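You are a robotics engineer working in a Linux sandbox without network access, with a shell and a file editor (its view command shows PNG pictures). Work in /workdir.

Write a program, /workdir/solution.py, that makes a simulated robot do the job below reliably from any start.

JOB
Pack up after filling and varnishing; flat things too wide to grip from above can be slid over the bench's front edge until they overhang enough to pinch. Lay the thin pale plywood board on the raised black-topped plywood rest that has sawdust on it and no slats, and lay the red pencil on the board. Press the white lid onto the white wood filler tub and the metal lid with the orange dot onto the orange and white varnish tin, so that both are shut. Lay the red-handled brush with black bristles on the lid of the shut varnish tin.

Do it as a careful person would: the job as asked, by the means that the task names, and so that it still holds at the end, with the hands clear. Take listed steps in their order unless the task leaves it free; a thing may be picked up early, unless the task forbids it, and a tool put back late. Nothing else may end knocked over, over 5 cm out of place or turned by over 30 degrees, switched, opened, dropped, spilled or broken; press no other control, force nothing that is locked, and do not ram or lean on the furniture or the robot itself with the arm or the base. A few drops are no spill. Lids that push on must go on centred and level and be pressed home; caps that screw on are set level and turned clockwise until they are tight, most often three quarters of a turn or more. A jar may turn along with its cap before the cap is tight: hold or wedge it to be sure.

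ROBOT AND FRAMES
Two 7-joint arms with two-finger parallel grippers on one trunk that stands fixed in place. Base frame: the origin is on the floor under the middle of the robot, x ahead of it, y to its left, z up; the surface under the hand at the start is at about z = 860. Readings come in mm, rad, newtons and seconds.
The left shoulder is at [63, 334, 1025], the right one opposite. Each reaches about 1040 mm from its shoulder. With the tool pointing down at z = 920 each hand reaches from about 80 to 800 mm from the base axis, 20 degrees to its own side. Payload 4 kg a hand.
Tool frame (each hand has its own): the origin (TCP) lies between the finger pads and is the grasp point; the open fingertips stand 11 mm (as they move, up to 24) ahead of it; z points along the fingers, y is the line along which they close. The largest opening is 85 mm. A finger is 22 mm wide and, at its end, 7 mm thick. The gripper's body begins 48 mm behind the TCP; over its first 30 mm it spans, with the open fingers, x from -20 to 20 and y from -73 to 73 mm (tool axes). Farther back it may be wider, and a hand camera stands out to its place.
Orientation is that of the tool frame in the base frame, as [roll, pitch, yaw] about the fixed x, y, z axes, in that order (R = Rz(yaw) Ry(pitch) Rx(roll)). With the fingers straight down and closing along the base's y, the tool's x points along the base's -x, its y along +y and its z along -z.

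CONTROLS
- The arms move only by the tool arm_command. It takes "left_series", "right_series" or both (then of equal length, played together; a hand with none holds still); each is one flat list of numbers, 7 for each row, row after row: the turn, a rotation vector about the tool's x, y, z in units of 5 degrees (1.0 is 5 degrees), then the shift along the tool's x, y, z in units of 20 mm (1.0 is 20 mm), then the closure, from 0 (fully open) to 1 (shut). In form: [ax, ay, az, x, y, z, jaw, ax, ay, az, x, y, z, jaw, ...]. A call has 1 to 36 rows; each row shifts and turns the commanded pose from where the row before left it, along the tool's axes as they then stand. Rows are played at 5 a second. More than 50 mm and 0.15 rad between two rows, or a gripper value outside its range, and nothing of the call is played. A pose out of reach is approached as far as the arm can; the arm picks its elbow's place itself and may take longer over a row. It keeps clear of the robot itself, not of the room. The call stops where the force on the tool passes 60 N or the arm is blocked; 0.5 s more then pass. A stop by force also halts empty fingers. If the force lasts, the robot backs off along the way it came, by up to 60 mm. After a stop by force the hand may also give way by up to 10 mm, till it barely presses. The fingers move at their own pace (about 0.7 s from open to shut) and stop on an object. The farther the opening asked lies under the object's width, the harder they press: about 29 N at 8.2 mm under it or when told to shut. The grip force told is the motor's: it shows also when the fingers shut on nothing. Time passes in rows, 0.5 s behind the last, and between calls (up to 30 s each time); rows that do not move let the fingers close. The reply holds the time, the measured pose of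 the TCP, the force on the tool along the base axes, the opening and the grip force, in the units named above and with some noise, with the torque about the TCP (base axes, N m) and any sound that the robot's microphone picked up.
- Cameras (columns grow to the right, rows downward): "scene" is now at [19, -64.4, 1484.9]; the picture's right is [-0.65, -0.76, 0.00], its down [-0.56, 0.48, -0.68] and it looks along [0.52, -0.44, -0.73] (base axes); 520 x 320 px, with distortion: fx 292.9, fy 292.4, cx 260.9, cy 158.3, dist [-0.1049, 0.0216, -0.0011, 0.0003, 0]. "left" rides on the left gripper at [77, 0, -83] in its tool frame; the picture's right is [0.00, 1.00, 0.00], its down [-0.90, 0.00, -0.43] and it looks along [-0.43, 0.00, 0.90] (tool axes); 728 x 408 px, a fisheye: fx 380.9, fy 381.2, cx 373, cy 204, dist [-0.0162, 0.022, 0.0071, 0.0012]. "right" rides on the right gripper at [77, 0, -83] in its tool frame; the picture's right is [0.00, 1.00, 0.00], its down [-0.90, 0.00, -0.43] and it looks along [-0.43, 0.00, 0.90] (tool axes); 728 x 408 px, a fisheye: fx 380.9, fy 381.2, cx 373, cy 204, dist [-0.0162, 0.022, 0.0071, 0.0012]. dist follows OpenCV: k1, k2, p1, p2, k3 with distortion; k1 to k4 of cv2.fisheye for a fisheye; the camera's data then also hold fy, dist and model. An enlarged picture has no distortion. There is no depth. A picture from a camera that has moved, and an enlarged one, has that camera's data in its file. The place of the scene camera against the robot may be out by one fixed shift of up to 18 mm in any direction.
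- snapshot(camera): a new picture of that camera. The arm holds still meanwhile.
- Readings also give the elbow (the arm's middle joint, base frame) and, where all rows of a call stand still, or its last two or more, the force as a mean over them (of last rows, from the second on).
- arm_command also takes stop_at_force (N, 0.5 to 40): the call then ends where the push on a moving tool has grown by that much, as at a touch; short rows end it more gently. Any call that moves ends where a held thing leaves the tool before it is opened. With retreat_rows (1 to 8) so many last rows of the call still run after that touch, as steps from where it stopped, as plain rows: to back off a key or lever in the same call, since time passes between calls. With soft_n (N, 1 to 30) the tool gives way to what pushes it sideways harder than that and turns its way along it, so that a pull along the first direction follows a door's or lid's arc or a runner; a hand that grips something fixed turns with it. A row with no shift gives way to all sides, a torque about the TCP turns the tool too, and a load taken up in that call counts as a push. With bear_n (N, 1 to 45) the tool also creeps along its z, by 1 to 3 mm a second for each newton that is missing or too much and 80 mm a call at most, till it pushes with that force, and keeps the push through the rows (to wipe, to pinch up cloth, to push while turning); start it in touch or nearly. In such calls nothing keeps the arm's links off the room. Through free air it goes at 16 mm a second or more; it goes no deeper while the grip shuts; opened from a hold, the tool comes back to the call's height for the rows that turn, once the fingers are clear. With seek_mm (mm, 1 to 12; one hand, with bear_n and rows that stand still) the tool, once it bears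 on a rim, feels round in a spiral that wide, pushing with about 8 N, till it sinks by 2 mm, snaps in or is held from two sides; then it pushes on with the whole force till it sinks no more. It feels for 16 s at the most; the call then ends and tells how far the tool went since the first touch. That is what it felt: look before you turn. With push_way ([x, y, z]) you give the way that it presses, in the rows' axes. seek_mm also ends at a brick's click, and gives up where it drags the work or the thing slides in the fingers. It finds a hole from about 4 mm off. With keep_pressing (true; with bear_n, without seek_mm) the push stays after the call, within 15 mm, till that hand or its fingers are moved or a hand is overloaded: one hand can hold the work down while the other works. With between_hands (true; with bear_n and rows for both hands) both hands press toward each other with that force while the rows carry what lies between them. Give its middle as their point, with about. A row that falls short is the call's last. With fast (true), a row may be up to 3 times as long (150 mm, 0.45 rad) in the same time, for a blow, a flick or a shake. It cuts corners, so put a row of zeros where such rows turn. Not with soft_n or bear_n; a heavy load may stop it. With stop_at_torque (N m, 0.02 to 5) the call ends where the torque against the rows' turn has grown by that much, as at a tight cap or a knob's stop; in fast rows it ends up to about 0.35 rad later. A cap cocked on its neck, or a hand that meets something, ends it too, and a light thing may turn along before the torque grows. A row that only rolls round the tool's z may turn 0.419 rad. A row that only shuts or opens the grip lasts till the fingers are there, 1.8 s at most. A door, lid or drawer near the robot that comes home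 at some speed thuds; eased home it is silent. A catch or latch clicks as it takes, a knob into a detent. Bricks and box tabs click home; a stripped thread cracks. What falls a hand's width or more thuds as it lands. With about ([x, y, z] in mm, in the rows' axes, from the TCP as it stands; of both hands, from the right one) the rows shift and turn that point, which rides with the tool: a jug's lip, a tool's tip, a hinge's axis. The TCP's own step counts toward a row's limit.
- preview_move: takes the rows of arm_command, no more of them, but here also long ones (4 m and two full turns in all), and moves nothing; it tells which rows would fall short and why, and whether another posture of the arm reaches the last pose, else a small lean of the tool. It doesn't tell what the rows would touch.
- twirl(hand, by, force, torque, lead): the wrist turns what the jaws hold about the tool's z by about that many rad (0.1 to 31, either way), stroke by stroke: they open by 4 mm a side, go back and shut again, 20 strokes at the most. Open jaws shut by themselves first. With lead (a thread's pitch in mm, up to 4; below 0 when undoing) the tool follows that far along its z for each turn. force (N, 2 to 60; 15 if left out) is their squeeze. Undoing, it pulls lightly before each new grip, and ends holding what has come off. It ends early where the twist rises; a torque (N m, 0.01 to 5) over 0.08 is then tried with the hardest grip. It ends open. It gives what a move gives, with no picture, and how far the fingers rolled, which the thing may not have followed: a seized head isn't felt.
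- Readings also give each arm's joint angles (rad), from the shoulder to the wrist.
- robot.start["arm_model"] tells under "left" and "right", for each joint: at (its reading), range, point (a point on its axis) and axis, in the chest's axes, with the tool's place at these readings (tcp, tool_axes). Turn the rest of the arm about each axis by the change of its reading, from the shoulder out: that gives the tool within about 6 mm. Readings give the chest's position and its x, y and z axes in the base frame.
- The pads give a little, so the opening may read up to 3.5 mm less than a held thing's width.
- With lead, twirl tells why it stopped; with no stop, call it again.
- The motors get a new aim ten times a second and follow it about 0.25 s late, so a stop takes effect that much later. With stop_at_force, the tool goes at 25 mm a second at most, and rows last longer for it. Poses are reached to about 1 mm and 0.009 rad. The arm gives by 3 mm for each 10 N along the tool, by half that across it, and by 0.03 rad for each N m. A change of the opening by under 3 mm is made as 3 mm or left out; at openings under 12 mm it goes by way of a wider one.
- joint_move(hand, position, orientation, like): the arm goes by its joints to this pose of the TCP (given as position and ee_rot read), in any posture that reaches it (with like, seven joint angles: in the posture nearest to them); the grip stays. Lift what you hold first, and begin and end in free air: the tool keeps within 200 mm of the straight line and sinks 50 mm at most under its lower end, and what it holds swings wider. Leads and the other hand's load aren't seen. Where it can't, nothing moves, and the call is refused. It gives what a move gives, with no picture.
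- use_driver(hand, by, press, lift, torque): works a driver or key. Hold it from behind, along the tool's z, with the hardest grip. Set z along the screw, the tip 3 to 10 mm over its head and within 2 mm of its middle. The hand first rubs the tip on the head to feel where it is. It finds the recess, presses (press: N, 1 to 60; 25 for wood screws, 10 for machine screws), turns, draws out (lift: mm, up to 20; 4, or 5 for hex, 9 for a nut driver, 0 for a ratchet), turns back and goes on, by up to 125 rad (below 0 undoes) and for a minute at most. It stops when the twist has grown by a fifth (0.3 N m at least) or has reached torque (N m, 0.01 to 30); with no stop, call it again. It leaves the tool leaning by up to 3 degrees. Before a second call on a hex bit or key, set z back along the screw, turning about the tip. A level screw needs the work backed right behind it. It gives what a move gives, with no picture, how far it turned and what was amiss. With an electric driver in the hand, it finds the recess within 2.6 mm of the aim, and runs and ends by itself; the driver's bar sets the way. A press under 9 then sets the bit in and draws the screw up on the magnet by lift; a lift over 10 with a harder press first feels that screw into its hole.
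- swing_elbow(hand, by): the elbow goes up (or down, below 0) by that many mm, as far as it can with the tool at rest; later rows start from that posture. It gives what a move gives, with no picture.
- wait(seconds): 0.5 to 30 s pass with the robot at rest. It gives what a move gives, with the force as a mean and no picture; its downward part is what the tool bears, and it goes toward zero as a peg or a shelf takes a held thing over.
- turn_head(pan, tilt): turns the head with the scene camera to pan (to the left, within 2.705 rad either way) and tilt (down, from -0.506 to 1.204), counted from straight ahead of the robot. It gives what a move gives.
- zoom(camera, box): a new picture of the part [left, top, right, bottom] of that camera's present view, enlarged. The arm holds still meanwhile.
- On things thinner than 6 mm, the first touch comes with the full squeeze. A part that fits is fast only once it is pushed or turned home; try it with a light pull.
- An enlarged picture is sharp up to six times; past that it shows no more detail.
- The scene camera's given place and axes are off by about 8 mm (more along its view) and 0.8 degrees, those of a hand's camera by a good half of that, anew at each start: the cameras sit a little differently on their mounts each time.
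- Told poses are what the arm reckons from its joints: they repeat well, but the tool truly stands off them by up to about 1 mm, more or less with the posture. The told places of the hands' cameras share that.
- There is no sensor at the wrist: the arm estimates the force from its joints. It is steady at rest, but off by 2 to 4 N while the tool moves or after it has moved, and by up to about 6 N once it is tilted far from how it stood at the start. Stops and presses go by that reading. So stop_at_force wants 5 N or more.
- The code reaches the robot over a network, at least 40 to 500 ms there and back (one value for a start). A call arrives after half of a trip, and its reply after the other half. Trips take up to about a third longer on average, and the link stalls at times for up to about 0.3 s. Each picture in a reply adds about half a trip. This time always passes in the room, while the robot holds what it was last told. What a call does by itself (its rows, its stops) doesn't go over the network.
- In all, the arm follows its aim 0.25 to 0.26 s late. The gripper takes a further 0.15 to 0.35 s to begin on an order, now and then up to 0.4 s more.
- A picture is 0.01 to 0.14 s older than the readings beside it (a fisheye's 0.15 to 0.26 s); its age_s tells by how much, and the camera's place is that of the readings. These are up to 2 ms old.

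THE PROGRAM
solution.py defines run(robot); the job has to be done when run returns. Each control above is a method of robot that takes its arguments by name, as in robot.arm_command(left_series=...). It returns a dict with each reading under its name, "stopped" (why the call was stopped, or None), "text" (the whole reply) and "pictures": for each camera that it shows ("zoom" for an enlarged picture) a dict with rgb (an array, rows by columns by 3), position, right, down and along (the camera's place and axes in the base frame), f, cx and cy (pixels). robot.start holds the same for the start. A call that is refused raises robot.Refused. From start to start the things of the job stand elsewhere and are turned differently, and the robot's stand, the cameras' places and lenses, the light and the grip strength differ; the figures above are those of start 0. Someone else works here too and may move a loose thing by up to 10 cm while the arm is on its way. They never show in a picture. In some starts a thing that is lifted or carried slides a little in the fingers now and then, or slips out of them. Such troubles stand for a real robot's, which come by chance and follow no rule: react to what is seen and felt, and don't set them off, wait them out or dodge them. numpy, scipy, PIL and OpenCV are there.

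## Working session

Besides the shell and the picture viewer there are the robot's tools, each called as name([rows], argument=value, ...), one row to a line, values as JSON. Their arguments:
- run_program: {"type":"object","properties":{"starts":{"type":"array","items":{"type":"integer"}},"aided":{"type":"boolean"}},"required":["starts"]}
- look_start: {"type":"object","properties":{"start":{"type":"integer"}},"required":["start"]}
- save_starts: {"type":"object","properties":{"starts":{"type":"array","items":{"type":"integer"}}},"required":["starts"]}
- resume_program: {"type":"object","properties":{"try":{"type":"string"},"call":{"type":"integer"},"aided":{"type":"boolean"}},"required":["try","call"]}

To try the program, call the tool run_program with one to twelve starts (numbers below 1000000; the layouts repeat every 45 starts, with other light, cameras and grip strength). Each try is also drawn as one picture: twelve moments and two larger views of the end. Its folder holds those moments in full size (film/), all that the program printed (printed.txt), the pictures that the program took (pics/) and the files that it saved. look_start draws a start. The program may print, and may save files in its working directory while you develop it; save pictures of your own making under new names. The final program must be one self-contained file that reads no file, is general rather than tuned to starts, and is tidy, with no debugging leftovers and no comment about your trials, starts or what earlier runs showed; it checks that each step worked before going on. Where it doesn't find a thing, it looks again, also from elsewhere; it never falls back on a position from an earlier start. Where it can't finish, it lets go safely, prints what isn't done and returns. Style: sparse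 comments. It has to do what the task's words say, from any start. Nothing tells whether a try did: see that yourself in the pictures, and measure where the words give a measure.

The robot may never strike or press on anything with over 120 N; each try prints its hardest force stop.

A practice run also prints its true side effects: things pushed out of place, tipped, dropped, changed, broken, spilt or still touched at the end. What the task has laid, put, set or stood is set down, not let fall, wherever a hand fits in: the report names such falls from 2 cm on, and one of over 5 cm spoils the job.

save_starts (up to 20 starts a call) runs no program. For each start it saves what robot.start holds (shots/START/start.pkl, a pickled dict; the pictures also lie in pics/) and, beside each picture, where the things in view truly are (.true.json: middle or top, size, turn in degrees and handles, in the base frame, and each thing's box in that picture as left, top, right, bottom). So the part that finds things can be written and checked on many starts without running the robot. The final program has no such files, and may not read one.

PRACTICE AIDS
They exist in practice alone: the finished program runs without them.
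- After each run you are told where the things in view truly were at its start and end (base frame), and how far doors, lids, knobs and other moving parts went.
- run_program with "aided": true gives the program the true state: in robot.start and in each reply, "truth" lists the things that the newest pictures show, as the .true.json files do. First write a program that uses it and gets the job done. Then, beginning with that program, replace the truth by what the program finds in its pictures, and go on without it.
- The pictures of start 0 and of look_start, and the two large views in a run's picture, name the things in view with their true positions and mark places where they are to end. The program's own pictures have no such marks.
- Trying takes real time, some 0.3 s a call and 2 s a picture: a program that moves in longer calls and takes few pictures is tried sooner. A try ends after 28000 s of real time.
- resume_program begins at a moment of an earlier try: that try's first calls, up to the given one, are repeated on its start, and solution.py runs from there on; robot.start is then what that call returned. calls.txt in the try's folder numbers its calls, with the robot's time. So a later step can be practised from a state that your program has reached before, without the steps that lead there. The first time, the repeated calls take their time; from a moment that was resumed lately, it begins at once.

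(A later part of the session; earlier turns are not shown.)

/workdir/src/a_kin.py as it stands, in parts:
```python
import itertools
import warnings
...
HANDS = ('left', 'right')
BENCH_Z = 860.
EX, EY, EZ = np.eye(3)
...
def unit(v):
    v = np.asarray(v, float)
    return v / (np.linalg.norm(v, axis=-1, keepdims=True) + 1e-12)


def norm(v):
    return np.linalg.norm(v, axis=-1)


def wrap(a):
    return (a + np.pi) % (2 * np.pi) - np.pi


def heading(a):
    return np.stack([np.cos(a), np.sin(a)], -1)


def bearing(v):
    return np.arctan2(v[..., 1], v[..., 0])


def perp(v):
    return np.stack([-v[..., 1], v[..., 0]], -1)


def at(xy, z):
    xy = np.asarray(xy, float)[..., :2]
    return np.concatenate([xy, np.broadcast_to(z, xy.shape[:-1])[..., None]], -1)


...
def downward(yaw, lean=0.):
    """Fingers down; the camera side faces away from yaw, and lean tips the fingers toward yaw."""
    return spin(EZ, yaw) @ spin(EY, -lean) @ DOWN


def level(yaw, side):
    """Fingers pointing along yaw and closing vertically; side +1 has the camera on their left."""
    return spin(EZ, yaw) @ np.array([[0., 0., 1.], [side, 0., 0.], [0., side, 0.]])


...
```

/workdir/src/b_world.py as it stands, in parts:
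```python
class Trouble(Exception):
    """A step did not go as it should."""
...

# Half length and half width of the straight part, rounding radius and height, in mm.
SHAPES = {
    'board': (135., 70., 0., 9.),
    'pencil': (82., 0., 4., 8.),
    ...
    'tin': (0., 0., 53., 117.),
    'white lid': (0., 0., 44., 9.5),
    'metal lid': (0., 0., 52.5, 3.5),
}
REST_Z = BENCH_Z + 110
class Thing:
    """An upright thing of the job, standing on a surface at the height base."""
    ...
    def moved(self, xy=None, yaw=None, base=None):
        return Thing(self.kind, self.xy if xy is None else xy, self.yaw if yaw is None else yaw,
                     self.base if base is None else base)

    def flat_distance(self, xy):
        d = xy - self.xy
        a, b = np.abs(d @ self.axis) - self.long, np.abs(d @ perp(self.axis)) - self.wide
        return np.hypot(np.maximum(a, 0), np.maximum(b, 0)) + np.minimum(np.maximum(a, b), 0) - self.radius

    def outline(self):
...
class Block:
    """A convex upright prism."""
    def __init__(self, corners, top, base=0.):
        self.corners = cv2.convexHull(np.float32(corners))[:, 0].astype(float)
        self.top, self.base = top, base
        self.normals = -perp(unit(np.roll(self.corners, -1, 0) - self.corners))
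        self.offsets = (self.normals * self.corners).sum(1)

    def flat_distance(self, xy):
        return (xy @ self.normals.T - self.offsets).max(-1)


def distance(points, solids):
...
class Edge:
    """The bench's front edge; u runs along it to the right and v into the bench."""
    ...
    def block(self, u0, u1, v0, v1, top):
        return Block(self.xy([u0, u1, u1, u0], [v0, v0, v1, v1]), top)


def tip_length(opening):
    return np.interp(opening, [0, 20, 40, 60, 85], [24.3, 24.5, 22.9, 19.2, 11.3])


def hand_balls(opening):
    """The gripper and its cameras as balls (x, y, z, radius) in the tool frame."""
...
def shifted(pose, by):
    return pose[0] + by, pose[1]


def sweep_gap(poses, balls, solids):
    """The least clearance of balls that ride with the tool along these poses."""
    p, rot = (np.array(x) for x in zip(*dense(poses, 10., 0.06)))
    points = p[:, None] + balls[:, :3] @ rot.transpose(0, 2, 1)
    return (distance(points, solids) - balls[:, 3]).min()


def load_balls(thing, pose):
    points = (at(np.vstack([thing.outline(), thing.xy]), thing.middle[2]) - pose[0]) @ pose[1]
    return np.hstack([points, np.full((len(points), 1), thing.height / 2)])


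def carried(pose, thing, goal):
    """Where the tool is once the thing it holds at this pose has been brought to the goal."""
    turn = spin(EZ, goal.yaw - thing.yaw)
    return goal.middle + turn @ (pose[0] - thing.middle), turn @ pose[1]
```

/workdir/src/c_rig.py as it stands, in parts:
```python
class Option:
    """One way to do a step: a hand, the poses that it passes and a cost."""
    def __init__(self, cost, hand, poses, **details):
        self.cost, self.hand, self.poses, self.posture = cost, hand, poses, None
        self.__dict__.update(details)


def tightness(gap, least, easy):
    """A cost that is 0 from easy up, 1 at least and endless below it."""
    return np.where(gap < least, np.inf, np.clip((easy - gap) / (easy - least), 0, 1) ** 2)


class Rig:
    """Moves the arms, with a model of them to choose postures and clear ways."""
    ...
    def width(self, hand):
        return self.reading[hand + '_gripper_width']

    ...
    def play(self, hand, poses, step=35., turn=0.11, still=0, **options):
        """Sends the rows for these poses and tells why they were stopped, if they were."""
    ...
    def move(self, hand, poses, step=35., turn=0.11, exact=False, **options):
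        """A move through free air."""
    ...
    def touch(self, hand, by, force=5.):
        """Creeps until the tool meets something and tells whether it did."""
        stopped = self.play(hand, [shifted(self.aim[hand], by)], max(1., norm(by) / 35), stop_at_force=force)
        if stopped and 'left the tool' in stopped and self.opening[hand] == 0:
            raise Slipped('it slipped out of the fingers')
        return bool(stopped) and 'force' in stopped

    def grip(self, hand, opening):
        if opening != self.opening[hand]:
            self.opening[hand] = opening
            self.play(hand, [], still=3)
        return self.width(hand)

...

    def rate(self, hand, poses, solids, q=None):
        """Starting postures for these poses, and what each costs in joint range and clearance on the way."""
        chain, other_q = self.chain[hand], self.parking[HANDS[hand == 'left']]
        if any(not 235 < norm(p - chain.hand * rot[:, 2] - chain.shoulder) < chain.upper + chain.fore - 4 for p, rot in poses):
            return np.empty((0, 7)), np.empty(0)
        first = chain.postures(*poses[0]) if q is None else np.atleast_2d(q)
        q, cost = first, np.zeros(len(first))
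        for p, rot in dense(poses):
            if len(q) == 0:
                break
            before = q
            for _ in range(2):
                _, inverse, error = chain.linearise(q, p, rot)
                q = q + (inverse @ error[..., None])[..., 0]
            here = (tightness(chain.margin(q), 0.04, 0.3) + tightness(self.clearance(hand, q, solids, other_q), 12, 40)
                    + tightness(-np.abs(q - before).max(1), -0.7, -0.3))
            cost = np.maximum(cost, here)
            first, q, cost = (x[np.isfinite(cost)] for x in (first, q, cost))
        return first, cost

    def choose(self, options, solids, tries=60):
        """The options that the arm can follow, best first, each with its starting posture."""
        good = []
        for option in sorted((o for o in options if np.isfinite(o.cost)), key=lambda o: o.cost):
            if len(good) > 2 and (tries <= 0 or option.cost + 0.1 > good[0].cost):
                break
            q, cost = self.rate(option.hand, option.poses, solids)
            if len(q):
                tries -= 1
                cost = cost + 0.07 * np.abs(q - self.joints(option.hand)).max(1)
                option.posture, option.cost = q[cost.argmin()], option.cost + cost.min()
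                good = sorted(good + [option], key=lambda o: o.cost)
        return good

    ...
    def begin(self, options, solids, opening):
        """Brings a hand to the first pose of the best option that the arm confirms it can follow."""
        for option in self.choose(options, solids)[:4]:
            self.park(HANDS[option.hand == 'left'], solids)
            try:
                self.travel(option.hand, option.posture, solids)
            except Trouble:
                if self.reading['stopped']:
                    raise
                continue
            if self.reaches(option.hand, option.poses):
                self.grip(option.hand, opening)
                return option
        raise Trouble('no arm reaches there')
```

```bash
cd /workdir; cat > src/f_job.py <<'E'


LID_OF = {'tub': 'white lid', 'tin': 'metal lid'}
# How far the middle stays behind the bench's edge for the pinch, and how deep the fingers take the thing.
PINCH = {'board': (83., 28.), 'white lid': (14., 14.), 'metal lid': (17., 15.)}


def lowest_tip(rot, opening):
    """From the TCP to the middle of the fingertips' lowest edge."""
    side = 0. if abs(rot[2, 0]) < 0.05 else -11. * np.sign(rot[2, 0])
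    return rot @ [side, 0., tip_length(opening)]


def stances(shoulder, xy):
    """Ways to point the fingers down at a place, with their costs."""
    radial = bearing(xy - shoulder[:2])
    for turn in np.radians(np.arange(-150, 181, 30)):
        yield 0.02 * abs(turn), downward(radial + np.pi + turn)
    for turn, lean in itertools.product(np.radians([0, 25, -25, 50, -50]), (0.45, 0.7, 0.95)):
        yield 0.2 + 0.5 * lean + 0.05 * abs(turn), downward(radial + np.pi + turn, -lean)


class Job(Lookout):
    def hand_cost(self, poses, opening, solids, least=4., easy=25.):
        return float(tightness(sweep_gap(poses, hand_balls(opening), solids), least, easy))

    def in_the_way(self, way):
        """What a thing would meet when it is slid through these places."""
        points = np.vstack([a.outline() + (b.outline() - a.outline()) * t
                            for a, b in zip(way, way[1:]) for t in np.linspace(0.1, 1, 10)])
        near = [s for s in self.solids(way[0].kind, bench=False) if s.top > way[0].base + 1 and s.base < way[0].top]
        return [s for s in near if s.flat_distance(points).min() < min(7, s.flat_distance(way[0].outline()).min() - 3)]

    def drag(self, way):
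        """Presses the fingertips on a thing and slides it through these places."""
        thing = way[0]
        spot = thing.xy + (10 * self.edge.inward if thing.kind in LID_OF.values() else 0)
        opening = {'board': 50., 'brush': 0.5, 'pencil': 0.5}.get(thing.kind, 30.)
        others = [s for s in self.solids(thing.kind) if s.top > thing.top]
        options = []
        for hand in HANDS:
            for cost, rot in stances(self.rig.chain[hand].shoulder, spot):
                on = (at(spot, thing.top) - lowest_tip(rot, opening), rot)
                slide = [carried(on, thing, place) for place in way]
                poses = [shifted(on, 70 * EZ)] + slide + [shifted(slide[-1], 70 * EZ)]
                cost += self.hand_cost(poses, opening, others) + 0.2 * (hand != self.hand)
                options.append(Option(cost, hand, poses))
        plan = self.begin(options, opening)
        rig, hand = self.rig, plan.hand
        rig.move(hand, [shifted(plan.poses[1], 14 * EZ)])
        if self.has_moved(thing):
            rig.move(hand, plan.poses[:1])
            raise Moved(thing.kind)
        if not rig.touch(hand, -24 * EZ) or abs(rig.pose(hand)[0][2] - plan.poses[1][0][2] + 1) > 5:
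            rig.move(hand, plan.poses[:1])
            raise Trouble(f'the fingers did not come down on the {thing.kind}')
        if self.has_moved(thing):
            rig.move(hand, plan.poses[:1])
            raise Moved(thing.kind)
        height, push = rig.aim[hand][0][2], 9. if thing.kind == 'board' else 7.
        slide = [rig.aim[hand]] * 3 + [(at(p, height), rot) for p, rot in plan.poses[2:-1]]
        stopped = rig.play(hand, slide, 6., 0.05, bear_n=push, push_way=(-EZ @ plan.poses[1][1]).tolist())
        rig.move(hand, [shifted(rig.aim[hand], 70 * EZ)], 20.)
        if stopped:
            raise Trouble(stopped)
        self.things[thing.kind] = way[-1]

    def free_places(self, thing, keep_clear=()):
        """Places on the bench with room round them, nearest first."""
        u, v = np.meshgrid(np.arange(self.bay[0] + 100, self.bay[1] - 80, 25.), np.arange(80, 300, 25.))
        others = self.solids(thing.kind, bench=False) + list(keep_clear)
        places = []
        for xy in self.edge.xy(u.ravel(), v.ravel()):
            for turn in np.radians([0, 45, -45, 90, -90]) if thing.long else [0]:
                place = thing.moved(xy, thing.yaw + turn, BENCH_Z)
                rim = place.outline()
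                room = min([s.flat_distance(rim).min() - 45 * (s.top > BENCH_Z + 30) for s in others] + [self.edge.v(rim).min()])
                if room > 18:
                    places.append((norm(xy - thing.xy) / 400 + 0.15 * abs(turn) - min(room, 50) / 100, place))
        places.sort(key=lambda entry: entry[0])
        spread = []
        for cost, place in places:
            if len(spread) < 8 and all(norm(place.xy - p.xy) > 60 or abs(place.yaw - p.yaw) > 0.1 for _, p in spread):
                spread.append((cost, place))
        return spread

    def set_aside(self, kind, keep_clear=()):
        thing = self.find(kind)
        places = self.free_places(thing, keep_clear)
        if kind in ('pencil', 'brush'):
            try:
                return self.pick_and_lay(thing, places)
            except OutOfReach:
                pass
        for _, place in places:
            if not self.in_the_way([thing, place]):
                return self.drag([thing, place])
        raise Trouble(f'no room to move the {kind}')

    def grasps(self, thing, goals, support):
        opening = 28. if thing.kind == 'pencil' else 44.
        others = [s for s in self.solids(thing.kind) if s.top > thing.base + 1]
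        for along, flip, lean in itertools.product((0, 20, -20, 45, -45) if thing.kind == 'pencil' else (-12, -35, -55),
                                                   (0, np.pi), (0, -0.35, 0.35, -0.6, 0.6, -0.85)):
            rot = downward(thing.yaw + flip, lean)
            take = (at(thing.xy + along * thing.axis, thing.base + 1.5) - lowest_tip(rot, opening), rot)
            back = unit(EZ - rot[:, 2])
            cost = 0.4 * abs(lean) + abs(along) / 120 + self.hand_cost([shifted(take, 75 * back), take], opening, others, 3., 20.)
            if not np.isfinite(cost):
                continue
            for extra, goal in goals:
                lay = carried(take, thing, goal)
                tall = [s for s in self.solids(thing.kind, *support) if s.top > goal.base + 1]
                extra += self.hand_cost([lay, shifted(lay, 60 * EZ)], opening, tall)
                for height in (max(take[0][2], lay[0][2]) + 30, take[0][2] - thing.base + REST_Z + 50):
                    way = [(at(take[0], height), take[1]), (at(lay[0], height), lay[1])]
                    load = np.vstack([load_balls(thing, take), hand_balls(10.)])
                    if np.isfinite(extra) and sweep_gap(way, load, others) > 15:
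                        poses = [shifted(take, 75 * back), take] + way + [lay, shifted(lay, 60 * EZ)]
                        yield from (Option(cost + extra + 0.1 * (h != self.hand), h, poses, goal=goal, opening=opening) for h in HANDS)
                        break

    def pick_and_lay(self, thing, goals, support=()):
        """Takes a slim thing from above and lays it at one of the goals, given with their costs."""
        options = list(self.grasps(thing, goals, support))
        plan = self.begin(options, options[0].opening if options else 85.)
        rig, hand = self.rig, plan.hand
        hover, take, lifted, over, lay, _ = plan.poses
        rig.move(hand, [shifted(take, 0.3 * (hover[0] - take[0]))], 20., exact=True)
        if self.has_moved(thing):
            rig.move(hand, [hover])
            raise Moved(thing.kind)
        rig.move(hand, [shifted(take, 3 * EZ)], 4., stop_at_force=7.)
        rig.touch(hand, -7 * EZ)
        rig.move(hand, [shifted(rig.aim[hand], (25.3 - tip_length(plan.opening)) * EZ)])
        if not (3 < rig.grip(hand, 0.) < (11 if thing.kind == 'pencil' else 40)):
            rig.grip(hand, plan.opening)
            rig.move(hand, [hover])
            raise Trouble(f'the {thing.kind} is not between the fingers')
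        self.held = (thing, rig.pose(hand))
        rig.move(hand, [lifted, over], 25., 0.08)
        self.check_grip(thing)
        by = self.support_shift(support)
        rig.move(hand, [shifted(over, by), shifted(lay, by + 14 * EZ)], 15.)
        if not rig.touch(hand, -24 * EZ):
            raise Trouble(f'nothing is under the {thing.kind}')
        rig.grip(hand, min(rig.width(hand) + 16, 85.))
        self.held, self.things[thing.kind] = None, plan.goal.moved(plan.goal.xy + by[:2])
        rig.move(hand, [shifted(rig.aim[hand], 60 * EZ)], 15.)

    def pinch_pose(self, thing, turn, side):
        inward = self.edge.yaw
        if thing.kind == 'board':
            toward = thing.axis * np.sign(thing.axis @ self.edge.inward)
            tip = thing.xy - (thing.long - PINCH['board'][1]) * toward - 25 * np.sin(turn) * perp(toward)
        else:
            tip = thing.xy - (thing.radius - PINCH[thing.kind][1]) * heading(inward + 0.4 * turn)
        rot = level(inward + turn, side)
        return at(tip, thing.middle[2]) - tip_length(0) * rot[:, 2], rot

    def settings(self, thing, take, support):
        """Places on the support from which the lower finger stays clear of it, with their costs."""
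        finger = np.array([[x, 0, tip_length(0) - z] for x in np.linspace(-11, 11, 7) for z in (0, 15, 30)])
        for turn in np.radians(np.arange(-90, 91, 15)):
            goal = thing.moved(support.xy, thing.yaw + turn, support.top)
            p, rot = carried(take, thing, goal)
            points = (p + finger @ rot.T)[:, :2]
            out = unit(points[9] - goal.xy)
            backs = np.arange(0, 130, 0.5)
            clear = support.flat_distance(points + backs[:, None, None] * out).min(1) > (14 if thing.kind == 'board' else 5)
            if clear.any():
                back = backs[clear.argmax()]
                yield 0.1 * abs(turn) + back / 400, goal.moved(goal.xy + back * out)

    def transfer_poses(self, thing, take, goal, aside, height):
        lay = carried(take, thing, goal)
        up = at(aside, 25.)
        inside = at(aside + (thing.kind != 'board') * 60 * self.edge.inward, 100.)
        return [shifted(take, -45 * take[1][:, 2]), take, shifted(take, 22 * EZ), shifted(take, up), shifted(take, inside),
                (at(take[0] + inside, lay[0][2] + height), take[1]), shifted(lay, height * EZ), shifted(lay, 20 * EZ),
                lay, shifted(lay, -40 * lay[1][:, 2]), shifted(lay, 60 * EZ - 45 * lay[1][:, 2])]

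    def transfers(self, thing, support, extra=0., **details):
        """Options to pinch an overhanging thing and set it on the support."""
        others = self.solids(thing.kind)
        beside = [s for s in others if s is not support and s is not self.bench]
        body = hand_balls(36.)
        for turn, side in itertools.product(np.radians(np.arange(-60, 61, 10)), (1, -1)):
            take = self.pinch_pose(thing, turn, side)
            front = [shifted(take, -45 * take[1][:, 2]), take]
            base = (extra + 0.35 * turn ** 2 + 0.3 * self.hand_cost(front, 10., [self.bench], 2., 8.) + self.hand_cost(front, 36., beside + [support])
                    + float(tightness(sweep_gap(front, body[body[:, 2] < -70], [thing, self.bench]), 5, 20)))
            for hand in HANDS if np.isfinite(base) else ():
                ease = self.rig.rate(hand, [take], others)[1]
                for cost, goal in self.settings(thing, take, support) if len(ease) else ():
                    if self.rig.in_range(hand, carried(take, thing, goal)):
                        yield Option(base + cost + ease.min(), hand, None, goal=goal, **details, detail=functools.partial(
                            self.detail_transfer, thing=thing, take=take, support=support, refund=ease.min()))

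    def detail_transfer(self, option, thing, take, support, refund):
        others = self.solids(thing.kind, bench=False)
        beside = [s for s in others if s is not support]
        asides = [a * self.edge.right - b * self.edge.inward for a, b in ((30, 0), (45, 0), (30, 60), (45, 100))]
        best = np.inf
        for k, (aside, height) in enumerate(itertools.product(asides if thing.kind == 'board' else [np.zeros(2)], (65., 100., 135.))):
            poses = self.transfer_poses(thing, take, option.goal, aside, height)
            cost = (0.05 * k + self.hand_cost(poses[4:7], 8., others + [self.bench], 8.) + self.hand_cost(poses[6:], 40., beside, 5.)
                    + float(tightness(sweep_gap(poses[3:8], load_balls(thing, take), others), 5, 12)))
            if cost < best:
                best, option.poses = cost, poses
            if best < 0.05 * (k + 1):
                break
        option.cost += best - refund

    def slide_to_edge(self, thing, support):
        """Brings a flat thing to where it overhangs and an arm can pinch it."""
        edge, options = self.edge, []
        u, v = edge.u(thing.xy), edge.v(thing.xy)
        straight = thing.yaw - wrap(2 * (thing.yaw - edge.yaw)) / 2 if thing.long else thing.yaw
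        for shift in (0, 15, 45, -45, 90, -90, 140, -140):
            end = thing.moved(edge.xy(u + shift, PINCH[thing.kind][0]), straight)
            ways = [[thing, end]] + [[thing, end.moved(edge.xy(*via)), end] for via in ((u + shift, v), (u, PINCH[thing.kind][0] + 25))]
            blocked, way = min(((self.in_the_way(way), way) for way in ways), key=lambda entry: len(entry[0]))
            if all(isinstance(s, Thing) and s.top < BENCH_Z + 30 for s in blocked):
                options += self.transfers(end, support, abs(shift) / 200 + 1.5 * len(blocked), way=way, blocked=blocked)
        plans = self.rig.choose(options, self.solids(thing.kind))
        if not plans:
            raise OutOfReach(f'no arm can take the {thing.kind} from the edge')
        way = plans[0].way
        if plans[0].blocked:
            lane = [a.moved(a.xy + (b.xy - a.xy) * t) for a, b in zip(way, way[1:]) for t in np.linspace(0, 1, 5)]
            self.set_aside(plans[0].blocked[0].kind, lane)
        else:
            self.drag(way)

    def overhang(self, kind, support):
        wanted = PINCH[kind][0]
        for _ in range(8):
            thing = self.find(kind)
            short = self.edge.v(thing.xy) - wanted
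            askew = abs(wrap(2 * (thing.yaw - self.edge.yaw))) / 2 if thing.long else 0
            if short < (8 if kind == 'board' else 2.5) and askew < 0.2:
                return thing
            if short < 15 and askew < 0.2:
                self.drag([thing, thing.moved(thing.xy - (short + 1) * self.edge.inward)])
            else:
                self.slide_to_edge(thing, support)
        raise Trouble(f'the {kind} does not come to the edge')

    def pinch_and_set(self, kind, support):
        thing = self.overhang(kind, support)
        plan = self.begin(list(self.transfers(thing, support)), 36.)
        rig, hand = self.rig, plan.hand
        rig.move(hand, plan.poses[:1], exact=True)
        rig.move(hand, plan.poses[1:2], 5., stop_at_force=8.)
        if not max(0.5, thing.height - 4) < rig.grip(hand, 0.) < thing.height + 3:
            rig.grip(hand, 36.)
            rig.move(hand, plan.poses[:1])
            raise Trouble(f'the {kind} is not between the fingers')
        self.held = (thing, rig.pose(hand))
        rig.move(hand, plan.poses[2:7], 25., 0.08)
        self.check_grip(thing)
        by = self.support_shift([support.kind] if isinstance(support, Thing) else [])
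        over, near, lay, back, away = (shifted(pose, by) for pose in plan.poses[6:])
        rig.move(hand, [over, near], 20., exact=True)
        rig.touch(hand, lay[0] + (0.5 if kind != 'board' else -1) * EZ - rig.aim[hand][0], 6.)
        rig.grip(hand, thing.height + 9)
        rig.grip(hand, 44. if kind == 'white lid' else 30.)
        self.held, self.things[kind] = None, plan.goal.moved(plan.goal.xy + by[:2])
        rig.move(hand, [back], 8.)
        rig.move(hand, [away])

    def centre_lid(self, lid, pot, overshoot):
        """Pushes the lid over the pot's mouth in the crook of the two fingers."""
        yaw, opening = bearing(pot.xy - lid.xy), lid.radius
        nest = np.sqrt(lid.radius ** 2 - (opening / 2) ** 2)
        start = nest + norm(pot.xy - lid.xy) + 16
        others, options = self.solids(lid.kind, pot.kind), []
        for turn in np.radians([0, 12, -12, 24, -24]):
            ahead = at(heading(yaw + turn), 0.)
            holds = [(0., downward(yaw + turn + np.pi, -np.pi / 2), tip_length(opening), -4.)]
            holds += [(0.2, downward(yaw + turn + flip), 11., tip_length(opening) - 14) for flip in (0, np.pi)]
            for cost, rot, lead, rise in holds:
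                home = (at(pot.xy, pot.top + rise) - lead * ahead, rot)
                first, last = shifted(home, -start * ahead), shifted(home, (overshoot - nest) * ahead)
                off = shifted(last, -14 * ahead)
                poses = [shifted(first, 55 * EZ), first, last, off, shifted(off, 55 * EZ)]
                cost += abs(turn) + self.hand_cost(poses, opening, others)
                options += [Option(cost + 0.2 * (hand != self.hand), hand, poses) for hand in HANDS]
        plan = self.begin(options, opening)
        rig, hand = self.rig, plan.hand
        rig.move(hand, [shifted(plan.poses[1], 25 * EZ)], exact=True)
        rig.move(hand, plan.poses[1:2], 5., stop_at_force=7.)
        rig.play(hand, plan.poses[2:3], 2.5, stop_at_force=10.)
        rig.move(hand, plan.poses[3:4], 3.)
        rig.move(hand, plan.poses[4:])
        self.things[lid.kind] = lid.moved(pot.xy)

    def press_lid(self, lid, pot):
        """Presses on the lid's middle and tells whether it snapped home."""
        options = []
        for hand in HANDS:
            for cost, rot in stances(self.rig.chain[hand].shoulder, lid.xy):
                on = (at(lid.xy, pot.top) - lowest_tip(rot, 20.), rot)
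                poses = [shifted(on, 60 * EZ), shifted(on, -8 * EZ)]
                cost += self.hand_cost(poses, 20., self.solids(lid.kind, pot.kind)) + 0.2 * (hand != self.hand)
                options.append(Option(cost, hand, poses))
        plan = self.begin(options, 20.)
        rig, hand = self.rig, plan.hand
        rig.move(hand, [shifted(plan.poses[0], -40 * EZ)], exact=True)
        rig.heard = ''
        if rig.touch(hand, -24 * EZ):
            # The arm yields twice as much along the fingers as across them.
            fingers = plan.poses[0][1][:, 2]
            rig.play(hand, [shifted(rig.aim[hand], -14 * unit(EZ + fingers[2] * fingers))], 0.4, stop_at_force=32.)
        rig.move(hand, plan.poses[:1], 15.)
        return 'snap' in rig.heard or 'click' in rig.heard

    def lay_board(self):
        board = self.find('board')
        if board.base < REST_Z - 20:
            self.pinch_and_set('board', self.rest)
            board = self.find('board')
        for _ in range(3):
            if board.base < REST_Z - 20:
                raise Trouble('the board is not on the rest')
            if norm(board.xy - self.rest.xy) < 12:
                return
            self.drag([board, board.moved(self.rest.xy)])
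            board = self.find('board')
        raise Trouble('the board is not in the middle of the rest')

    def lay_pencil(self):
        board, pencil = self.things['board'], self.find('pencil')
        if pencil.base < REST_Z or board.flat_distance(pencil.outline()).max() > 0:
            first = wrap(2 * (board.yaw - pencil.yaw)) / 2
            turns = [(abs(skew), first + half + skew) for half in (0, np.pi, -np.pi) for skew in (0, 0.25, -0.25, 0.5, -0.5)]
            self.pick_and_lay(pencil, [(0.6 * skew + 0.05 * abs(turn), pencil.moved(board.xy, pencil.yaw + turn, board.top))
                                       for skew, turn in turns if abs(turn) < 3], ['board'])
            pencil = self.find('pencil')
            if pencil.base < REST_Z or self.things['board'].flat_distance(pencil.outline()).max() > 0:
                raise Trouble('the pencil is not on the board')

    def shut(self, kind):
        pot, lid = self.find(kind), LID_OF[kind]
        self.pinch_and_set(lid, pot)
        pot = self.things[kind]
        self.centre_lid(self.find(lid), pot, 3.5)
        if not self.press_lid(self.find(lid), pot):
            raise Trouble(f'the {lid} did not snap home')

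    def lay_brush(self):
        lid, brush = self.find('metal lid'), self.find('brush')
        goals = [(0.05 * abs(turn), brush.moved(lid.xy - 8 * heading(brush.yaw + turn), brush.yaw + turn, lid.top))
                 for turn in np.radians(np.arange(-170, 171, 20))]
        self.pick_and_lay(brush, goals, ['metal lid', 'tin'])
        self.find('brush')
E
python3 - <<'E'
import re
s=open('/workdir/src/c_rig.py').read()
s=s.replace("self.cost, self.hand, self.poses, self.posture = cost, hand, poses, None","self.cost, self.hand, self.poses, self.posture, self.detail = cost, hand, poses, None, None")
s=s.replace('''    def rate(self''','''    def in_range(self, hand, pose):
        chain = self.chain[hand]
        return 235 < norm(pose[0] - chain.hand * pose[1][:, 2] - chain.shoulder) < chain.upper + chain.fore - 4

    def rate(self''')
s=s.replace("if any(not 235 < norm(p - chain.hand * rot[:, 2] - chain.shoulder) < chain.upper + chain.fore - 4 for p, rot in poses):","if not all(self.in_range(hand, pose) for pose in poses):")
s=s.replace('''            q, cost = self.rate(option.hand, option.poses, solids)
''','''            if option.detail:
                option.detail(option)
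            if not np.isfinite(option.cost):
                continue
            q, cost = self.rate(option.hand, option.poses, solids)
''')
s=s.replace("raise Trouble('no arm reaches there')","raise OutOfReach('no arm reaches there')")
open('/workdir/src/c_rig.py','w').write(s)
s=open('/workdir/src/b_world.py').read()
s=s.replace('''

# Half length''','''

class Moved(Trouble):
    """A thing is no longer where it was seen."""


class OutOfReach(Trouble):
    """Neither arm can make the move."""


# Half length''')
s=s.replace("        self.top, self.base = top, base\n","        self.top, self.base = top, base\n        self.xy = np.array(cv2.minAreaRect(np.float32(corners))[0])\n")
open('/workdir/src/b_world.py','w').write(s)
s=open('/workdir/src/a_kin.py').read()
s=s.replace("import itertools","import functools\nimport itertools")
open('/workdir/src/a_kin.py','w').write(s)
E
cat > dev/e_truth.py <<'E'


CAMERA = np.array([77., 0., -83.])
NAMES={'plywood shim':'board','wood filler tub':'tub','wood varnish tin':'tin','glue brush':'brush','lid':'metal lid','pencil':'pencil','filler tub lid':'white lid'}
class Lookout:
    def __init__(self, robot):
        self.robot, self.rig = robot, Rig(robot)
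        self.things, self.hand, self.held = {}, 'right', None

    def solids(self, *without, bench=True):
        return [self.bench] * bench + self.fixtures + [t for kind, t in self.things.items() if kind not in without]

    def begin(self, options, opening):
        plan = self.rig.begin(options, self.solids(), opening)
        self.hand = plan.hand
        return plan

    def picture(self, camera):
        r=self.robot.snapshot(camera=camera); self.absorb(r['truth']); return r['pictures'][camera]

    def absorb(self, T):
        for t in T:
            if t['name'] in NAMES:
                k=NAMES[t['name']]; b=t['foot_top_z'][0]
                if self.held and self.held[0].kind==k: continue
                self.things[k]=Thing(k,t['centre'],np.radians(t['yaw']),BENCH_Z if b<865 else b)

    def look_at(self, target, away=240., hands=HANDS):
        options, solids = [], self.solids()
        for hand in hands:
            radial = bearing(target - self.rig.chain[hand].shoulder)
            for turn, slant, flip in itertools.product((0, 0.6, -0.6, 1.2, -1.2, 1.8, -1.8), (-0.15, 0.05, 0.3, 0.55, 0.8), (1, 0)):
                sight = at(np.sin(slant) * heading(radial + turn), -np.cos(slant))
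                rot = downward(radial + turn + np.pi * flip, (-slant if flip else slant) - 0.36)
                pose = (target - away * sight - rot @ CAMERA, rot)
                hidden = distance(target - np.outer(np.arange(40, away, 15), sight), solids).min() < 20
                cost = abs(slant) + 0.05 * abs(turn) + hidden + 0.4 * (hand != self.hand)
                options.append(Option(cost + float(tightness(sweep_gap([pose], hand_balls(85.), solids), 15, 40)), hand, [pose]))
        return self.picture(self.begin(options, 85.).hand)

    def find(self, kind):
        t=self.things[kind]
        self.look_at(at(t.xy,t.top), 330. if kind=='board' else 260.)
        return self.things[kind]

    def has_moved(self, thing):
        self.picture(self.hand)
        return norm(self.things[thing.kind].xy-thing.xy)>5

    def check_grip(self, thing):
        self.picture(self.hand)

    def support_shift(self, support):
        return np.zeros(3)

    def survey(self):
        rig=self.rig
        T={t['name']:t for t in self.robot.start['truth']}; self.absorb(T.values())
        r=T['left plywood rest']; yaw=np.radians(r['yaw']+90); o=np.array(r['top'][:2])
        e=self.edge=Edge(yaw,o@heading(yaw)-135); u0=e.u(o)
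        self.bench=e.block(-2000,2000,0,900,BENCH_Z)
        P=np.array([(-195,0),(90,0),(210,100),(210,165),(190,250),(-130,260),(-195,190)],float)
        self.rest=Block(e.xy(P[:,0]+u0,P[:,1]),REST_Z); self.rest.xy=o
        P=np.array([(745,75),(810,0),(1200,0),(1200,260),(755,260)],float)
        self.fixtures=[self.rest,Block(e.xy(P[:,0]+u0,P[:,1]),REST_Z),e.block(u0+825,u0+1300,30,260,1035),e.block(u0-900,u0-215,0,900,1100),e.block(u0-900,u0+20,295,900,1150),e.block(u0,u0+185,270,900,950),e.block(-2000,2000,530,900,1050),e.block(-2000,2000,620,900,2000)]
        self.bay=(u0+210,u0+745)
        for hand,s in zip(HANDS,(1,-1)):
            rig.parking[hand]=np.array([rig.chain[hand].sign[0]*(yaw+s*1.5),0.05,0,1.3,0,1.7,0])
        for hand,spots in (('left',[(0,130),(270,200)]),('right',[(450,230),(720,260)])):
            for u,v in spots:
                self.look_at(at(e.xy(u0+u,v),BENCH_Z),460.,[hand])
            target=at(e.xy(u0+(230 if hand=='left' else 620),120),BENCH_Z+30)
            radial = bearing(target - self.rig.chain[hand].shoulder)
            for yw,lean,away in ((np.pi,-0.75,330),(np.pi+1.4,-0.2,300),(np.pi-1.4,-0.2,300),(np.pi,-0.1,380)):
                rot=downward(radial+yw,lean); sight=rot@[-0.36,0,0.93]
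                try:
                    self.begin([Option(b/100,hand,[(target-away*sight-rot@CAMERA-at(b*heading(radial),0),rot)]) for b in (0,50,100)],85.); self.picture(hand)
                except OutOfReach: print('calib view not reached',hand,yw)
E
cat > dev/z_run.py <<'E'


def run(robot):
    job = Job(robot)
    job.survey()
    for name, step in (('board', job.lay_board), ('pencil', job.lay_pencil), ('tub', lambda: job.shut('tub')), ('tin', lambda: job.shut('tin')), ('brush', job.lay_brush)):
        for attempt in range(2):
            try:
                step(); break
            except Moved as e:
                print('MOVED', name, e)
            except Trouble as e:
                print('TROUBLE', name, type(e).__name__, e)
                try:
                    job.held=None
                    job.rig.grip(job.hand,50.); job.rig.move(job.hand,[shifted(job.rig.aim[job.hand],-40*job.rig.aim[job.hand][1][:,2])])
                    job.picture('scene')
                except Trouble: pass
                if not isinstance(e,Slipped): break
E
cat > dev/z_log.py <<'E'


# ---- development logging ----
import pickle as _pk, time as _tm, os as _os
np.set_printoptions(precision=1, suppress=True, linewidth=200)
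_log = open('out.txt', 'w', buffering=1)
_N = {'plywood shim':'board','wood filler tub':'tub','wood varnish tin':'tin','glue brush':'brush','lid':'metal lid','pencil':'pencil','filler tub lid':'white lid'}
def LOG(*a): print(*a, file=_log)
def _fmt(x):
    if isinstance(x, Thing): return f'<{x.kind} {x.xy[0]:.1f} {x.xy[1]:.1f} {np.degrees(x.yaw):.0f} z{x.base:.0f}>'
    if isinstance(x, (list, tuple)) and len(x) < 4: return '['+' '.join(map(_fmt, x))+']'
    if isinstance(x, Option): return f'({x.hand} cost {x.cost:.2f} z{x.poses[0][1][:,2]} q{x.posture})'
    if isinstance(x, (float, np.floating)): return f'{x:.1f}'
    if isinstance(x, (str, bool, np.bool_, int, type(None))) or (isinstance(x, np.ndarray) and x.size < 8): return str(x)
    return '.'
class _Spy:
    def __init__(s, robot):
        s.r = robot; s.start = robot.start; s.Refused = robot.Refused; s.n = 0; s.last = {}; s.reading = robot.start
        _os.makedirs('data', exist_ok=True)
    def __getattr__(s, name):
        def call(**kw):
            s.n += 1
            r = getattr(s.r, name)(**kw)
            if 'clock' in r: s.reading = r
            if name == 'preview_move':
                if 'every row' not in r['text']: LOG('   ', s.n, 'PREVIEW', r['text'][:200])
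            elif name == 'arm_command' or (name == 'joint_move' and (r['stopped'] or np.abs(np.subtract(kw['like'], r[kw['hand']+'_joint angles'])).max() > 0.1)):
                h = kw.get('hand') or ('left' if 'left_series' in kw else 'right')
                LOG('   ', s.n, f"{r['clock']:.0f}s", name[0], h[0], np.array(r[h+'_position']), 'F', np.array(r[h+'_contact_force']), 'w', r[h+'_gripper_width'], ' '.join(f'{k[:4]}={v}' for k, v in kw.items() if k in ('bear_n', 'stop_at_force')), (r['stopped'] or '').split(':')[-1][:32], 'HEARD '+str(r['heard']) if 'heard' in r else '', 'OUT OF REACH' if 'out of reach' in r['text'] else '', f"LIKE {np.array(kw['like'])} {np.array(r[h+'_joint angles'])}" if 'like' in kw else '')
            elif 'heard' in r: LOG('   ', s.n, name, 'HEARD', r['heard'])
            for c, p in r.get('pictures', {}).items():
                cv2.imwrite(f'data/{s.n:03d}_{c}.png', p['rgb'][:, :, ::-1])
                _pk.dump(({k: v for k, v in p.items() if k != 'rgb'}, r.get('truth'), {k: v for k, v in s.reading.items() if k.startswith(('left', 'right'))}, list(_stack)), open(f'data/{s.n:03d}_{c}.pkl', 'wb'))
                LOG('   ', s.n, 'PIC', c)
            for t in r.get('truth') or []:
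                if t['name'] in _N:
                    v = (*t['centre'], t.get('yaw'), t.get('tilt'))
                    if s.last.get(t['name']) != v:
                        s.last[t['name']] = v; LOG('        TRUE', _N[t['name']], *[int(a) if a is not None else a for a in v])
            return r
        return call
_stack = []
def _trace(cls, name):
    f = getattr(cls, name, None)
    if f is None: return
    def g(self, *a, **k):
        LOG('>'*(len(_stack)+1), name, *map(_fmt, a)); _stack.append(name+' '+' '.join(map(_fmt, a))); t = _tm.process_time()
        try:
            r = f(self, *a, **k)
        except Trouble as e:
            LOG('!'*len(_stack), name, type(e).__name__, str(e)[:90]); raise
        finally:
            _stack.pop()
        if r is not None: LOG('<'*(len(_stack)+1), name, _fmt(r), f'cpu{_tm.process_time()-t:.1f}')
        return r
    setattr(cls, name, g)
for _n in 'survey calibrate overview find search has_moved in_hand support_shift drag set_aside pick_and_lay slide_to_edge pinch_and_set centre_lid press_lid lay_board lay_pencil shut lay_brush begin recover put_down lid_and_pot'.split(): _trace(Job, _n)
_run = run
def run(robot):
    t = _tm.time()
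    try: _run(_Spy(robot))
    finally: LOG('REAL', round(_tm.time()-t), 'CPU', round(_tm.process_time()))
E
cat src/a_kin.py src/b_world.py src/c_rig.py dev/e_truth.py src/f_job.py dev/z_run.py dev/z_log.py > solution.py
```

```text
(no output)
```

run_program(starts=[1], aided=true)

```text
start 1: the program ran to its end; ended at 969 s after 450 calls; force stops 1, the hardest at 60 N; side effects: none; picture: runs/012_start1/film.png
truly, at the start (base frame, mm): plywood shim middle [604.0, 62.0, 864.0], turned -90.0 degrees; left plywood rest top [510.0, 330.0, 970.0], turned -90.0 degrees; wood filler tub middle [773.0, -165.0, 917.0], turned 113.0 degrees; wood varnish tin middle [720.0, -290.0, 918.0], turned -90.0 degrees; glue brush middle [720.0, -407.0, 867.0], turned -13.0 degrees; lid middle [460.0, -270.0, 862.0], turned -90.0 degrees; pencil middle [624.0, -118.0, 864.0], turned 80.0 degrees; spare clamp pad middle [625.0, 187.0, 974.0], turned -65.0 degrees; filler tub lid middle [460.0, -100.0, 865.0], turned -90.0 degrees; sanded pine slat middle [463.0, -652.0, 1000.0], turned -90.0 degrees; sanded pine slat middle [434.0, -652.0, 980.0], turned -90.0 degrees; rough cut pine slat middle [493.0, -658.0, 1020.0], turned -90.0 degrees; sanded pine slat middle [475.0, -656.0, 980.0], turned -90.0 degrees; rough cut pine slat middle [534.0, -654.0, 1020.0], turned -90.0 degrees; sanded pine slat middle [505.0, -661.0, 1000.0], turned -90.0 degrees; sanded pine slat middle [517.0, -652.0, 980.0], turned -90.0 degrees
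truly, at the end (base frame, mm): plywood shim middle [527.0, 68.0, 864.0], turned -80.0 degrees; left plywood rest top [510.0, 330.0, 970.0], turned -90.0 degrees; wood filler tub middle [774.0, -165.0, 917.0], turned 113.0 degrees; wood varnish tin middle [720.0, -290.0, 918.0], turned -90.0 degrees; glue brush middle [720.0, -407.0, 867.0], turned -13.0 degrees; lid middle [720.0, -289.0, 979.0], turned -73.0 degrees; pencil middle [528.0, 70.0, 928.0], turned 101.0 degrees; rough cut pine slat middle [576.0, -654.0, 1020.0], turned -90.0 degrees; sanded pine slat middle [600.0, -655.0, 980.0], turned -90.0 degrees; sanded pine slat middle [588.0, -665.0, 1000.0], turned -90.0 degrees; sanded pine slat middle [558.0, -653.0, 980.0], turned -90.0 degrees; rough cut pine slat middle [534.0, -654.0, 1020.0], turned -90.0 degrees; sanded pine slat middle [546.0, -662.0, 1000.0], turned -90.0 degrees; sanded pine slat middle [517.0, -652.0, 980.0], turned -90.0 degrees; steel lacing needle middle [729.0, -618.0, 863.0], turned 90.0 degrees; sanded pine slat middle [505.0, -661.0, 1000.0], turned -90.0 degrees
truly, parts that move: toolbox latch turns from 0 (shut) to 100 (open) degrees: 0 at the start, 0 to 0 on the way, 0 at the end; toolbox handle turns from 0 (shut) to 90 (open) degrees: -0 at the start, -0 to -0 on the way, -0 at the end; blue spray bottle trigger turns from 0 (shut) to 22 (open) degrees: -0 at the start, -0 to -0 on the way, -0 at the end; white spray bottle trigger turns from 0 (shut) to 22 (open) degrees: -0 at the start, -0 to -0 on the way, -0 at the end; bar clamp jaw slides from -16 (shut) to 227 (open) mm: -0.6 at the start, -0.6 to -0.6 on the way, -0.6 at the end; toolbox lid turns from 0 (shut) to 105 (open) degrees: -0 at the start, -0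 to -0 on the way, -0 at the end; bar clamp jaw slides from -10 (shut) to 230 (open) mm: -0.6 at the start, -0.6 to -0.6 on the way, -0.6 at the end; bar clamp screw handle turns from -180 (shut) to 1440 (open) degrees: 0 at the start, 0 to 0 on the way, 0 at the end
TROUBLE board Trouble the board does not come to the edge
TROUBLE pencil Trouble stopped in row 11 (right hand): the force on the tool passed its limit at 60 N (the readings are from after the stop); the commanded pose is now the measured one
TROUBLE brush OutOfReach no arm reaches there
```

```bash
cd /workdir && ls . src dev runs && wc -l src/* dev/* && cat src/a_kin.py src/b_world.py
```

```text
.:
dev
pics
runs
shots
solution.py
src
start0

dev:
__pycache__
common.py
e2.py
e3.py
e4.py
e5.py
e6.py
e_truth.py
fitdrift.py
kin0.py
last.sh
layouts.py
map.py
mont.py
t1.py
t2.py
t3.py
x.py
z_log.py
z_run.py

runs:
002_start1
005_start1
006_start1
007_start1
008_start1
009_start1
010_start1
011_start1
012_start1

src:
__pycache__
a_kin.py
b_world.py
c_rig.py
f_job.py
      0 src/__pycache__
    129 src/a_kin.py
    154 src/b_world.py
    241 src/c_rig.py
    357 src/f_job.py
      0 dev/__pycache__
     34 dev/common.py
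     33 dev/e2.py
     24 dev/e3.py
     30 dev/e4.py
     34 dev/e5.py
     43 dev/e6.py
     78 dev/e_truth.py
     34 dev/fitdrift.py
     28 dev/kin0.py
      1 dev/last.sh
     22 dev/layouts.py
     20 dev/map.py
     15 dev/mont.py
     13 dev/t1.py
     18 dev/t2.py
     36 dev/t3.py
     68 dev/x.py
     62 dev/z_log.py
     19 dev/z_run.py
   1493 totalwc: src/__pycache__: Is a directory
wc: dev/__pycache__: Is a directory
```

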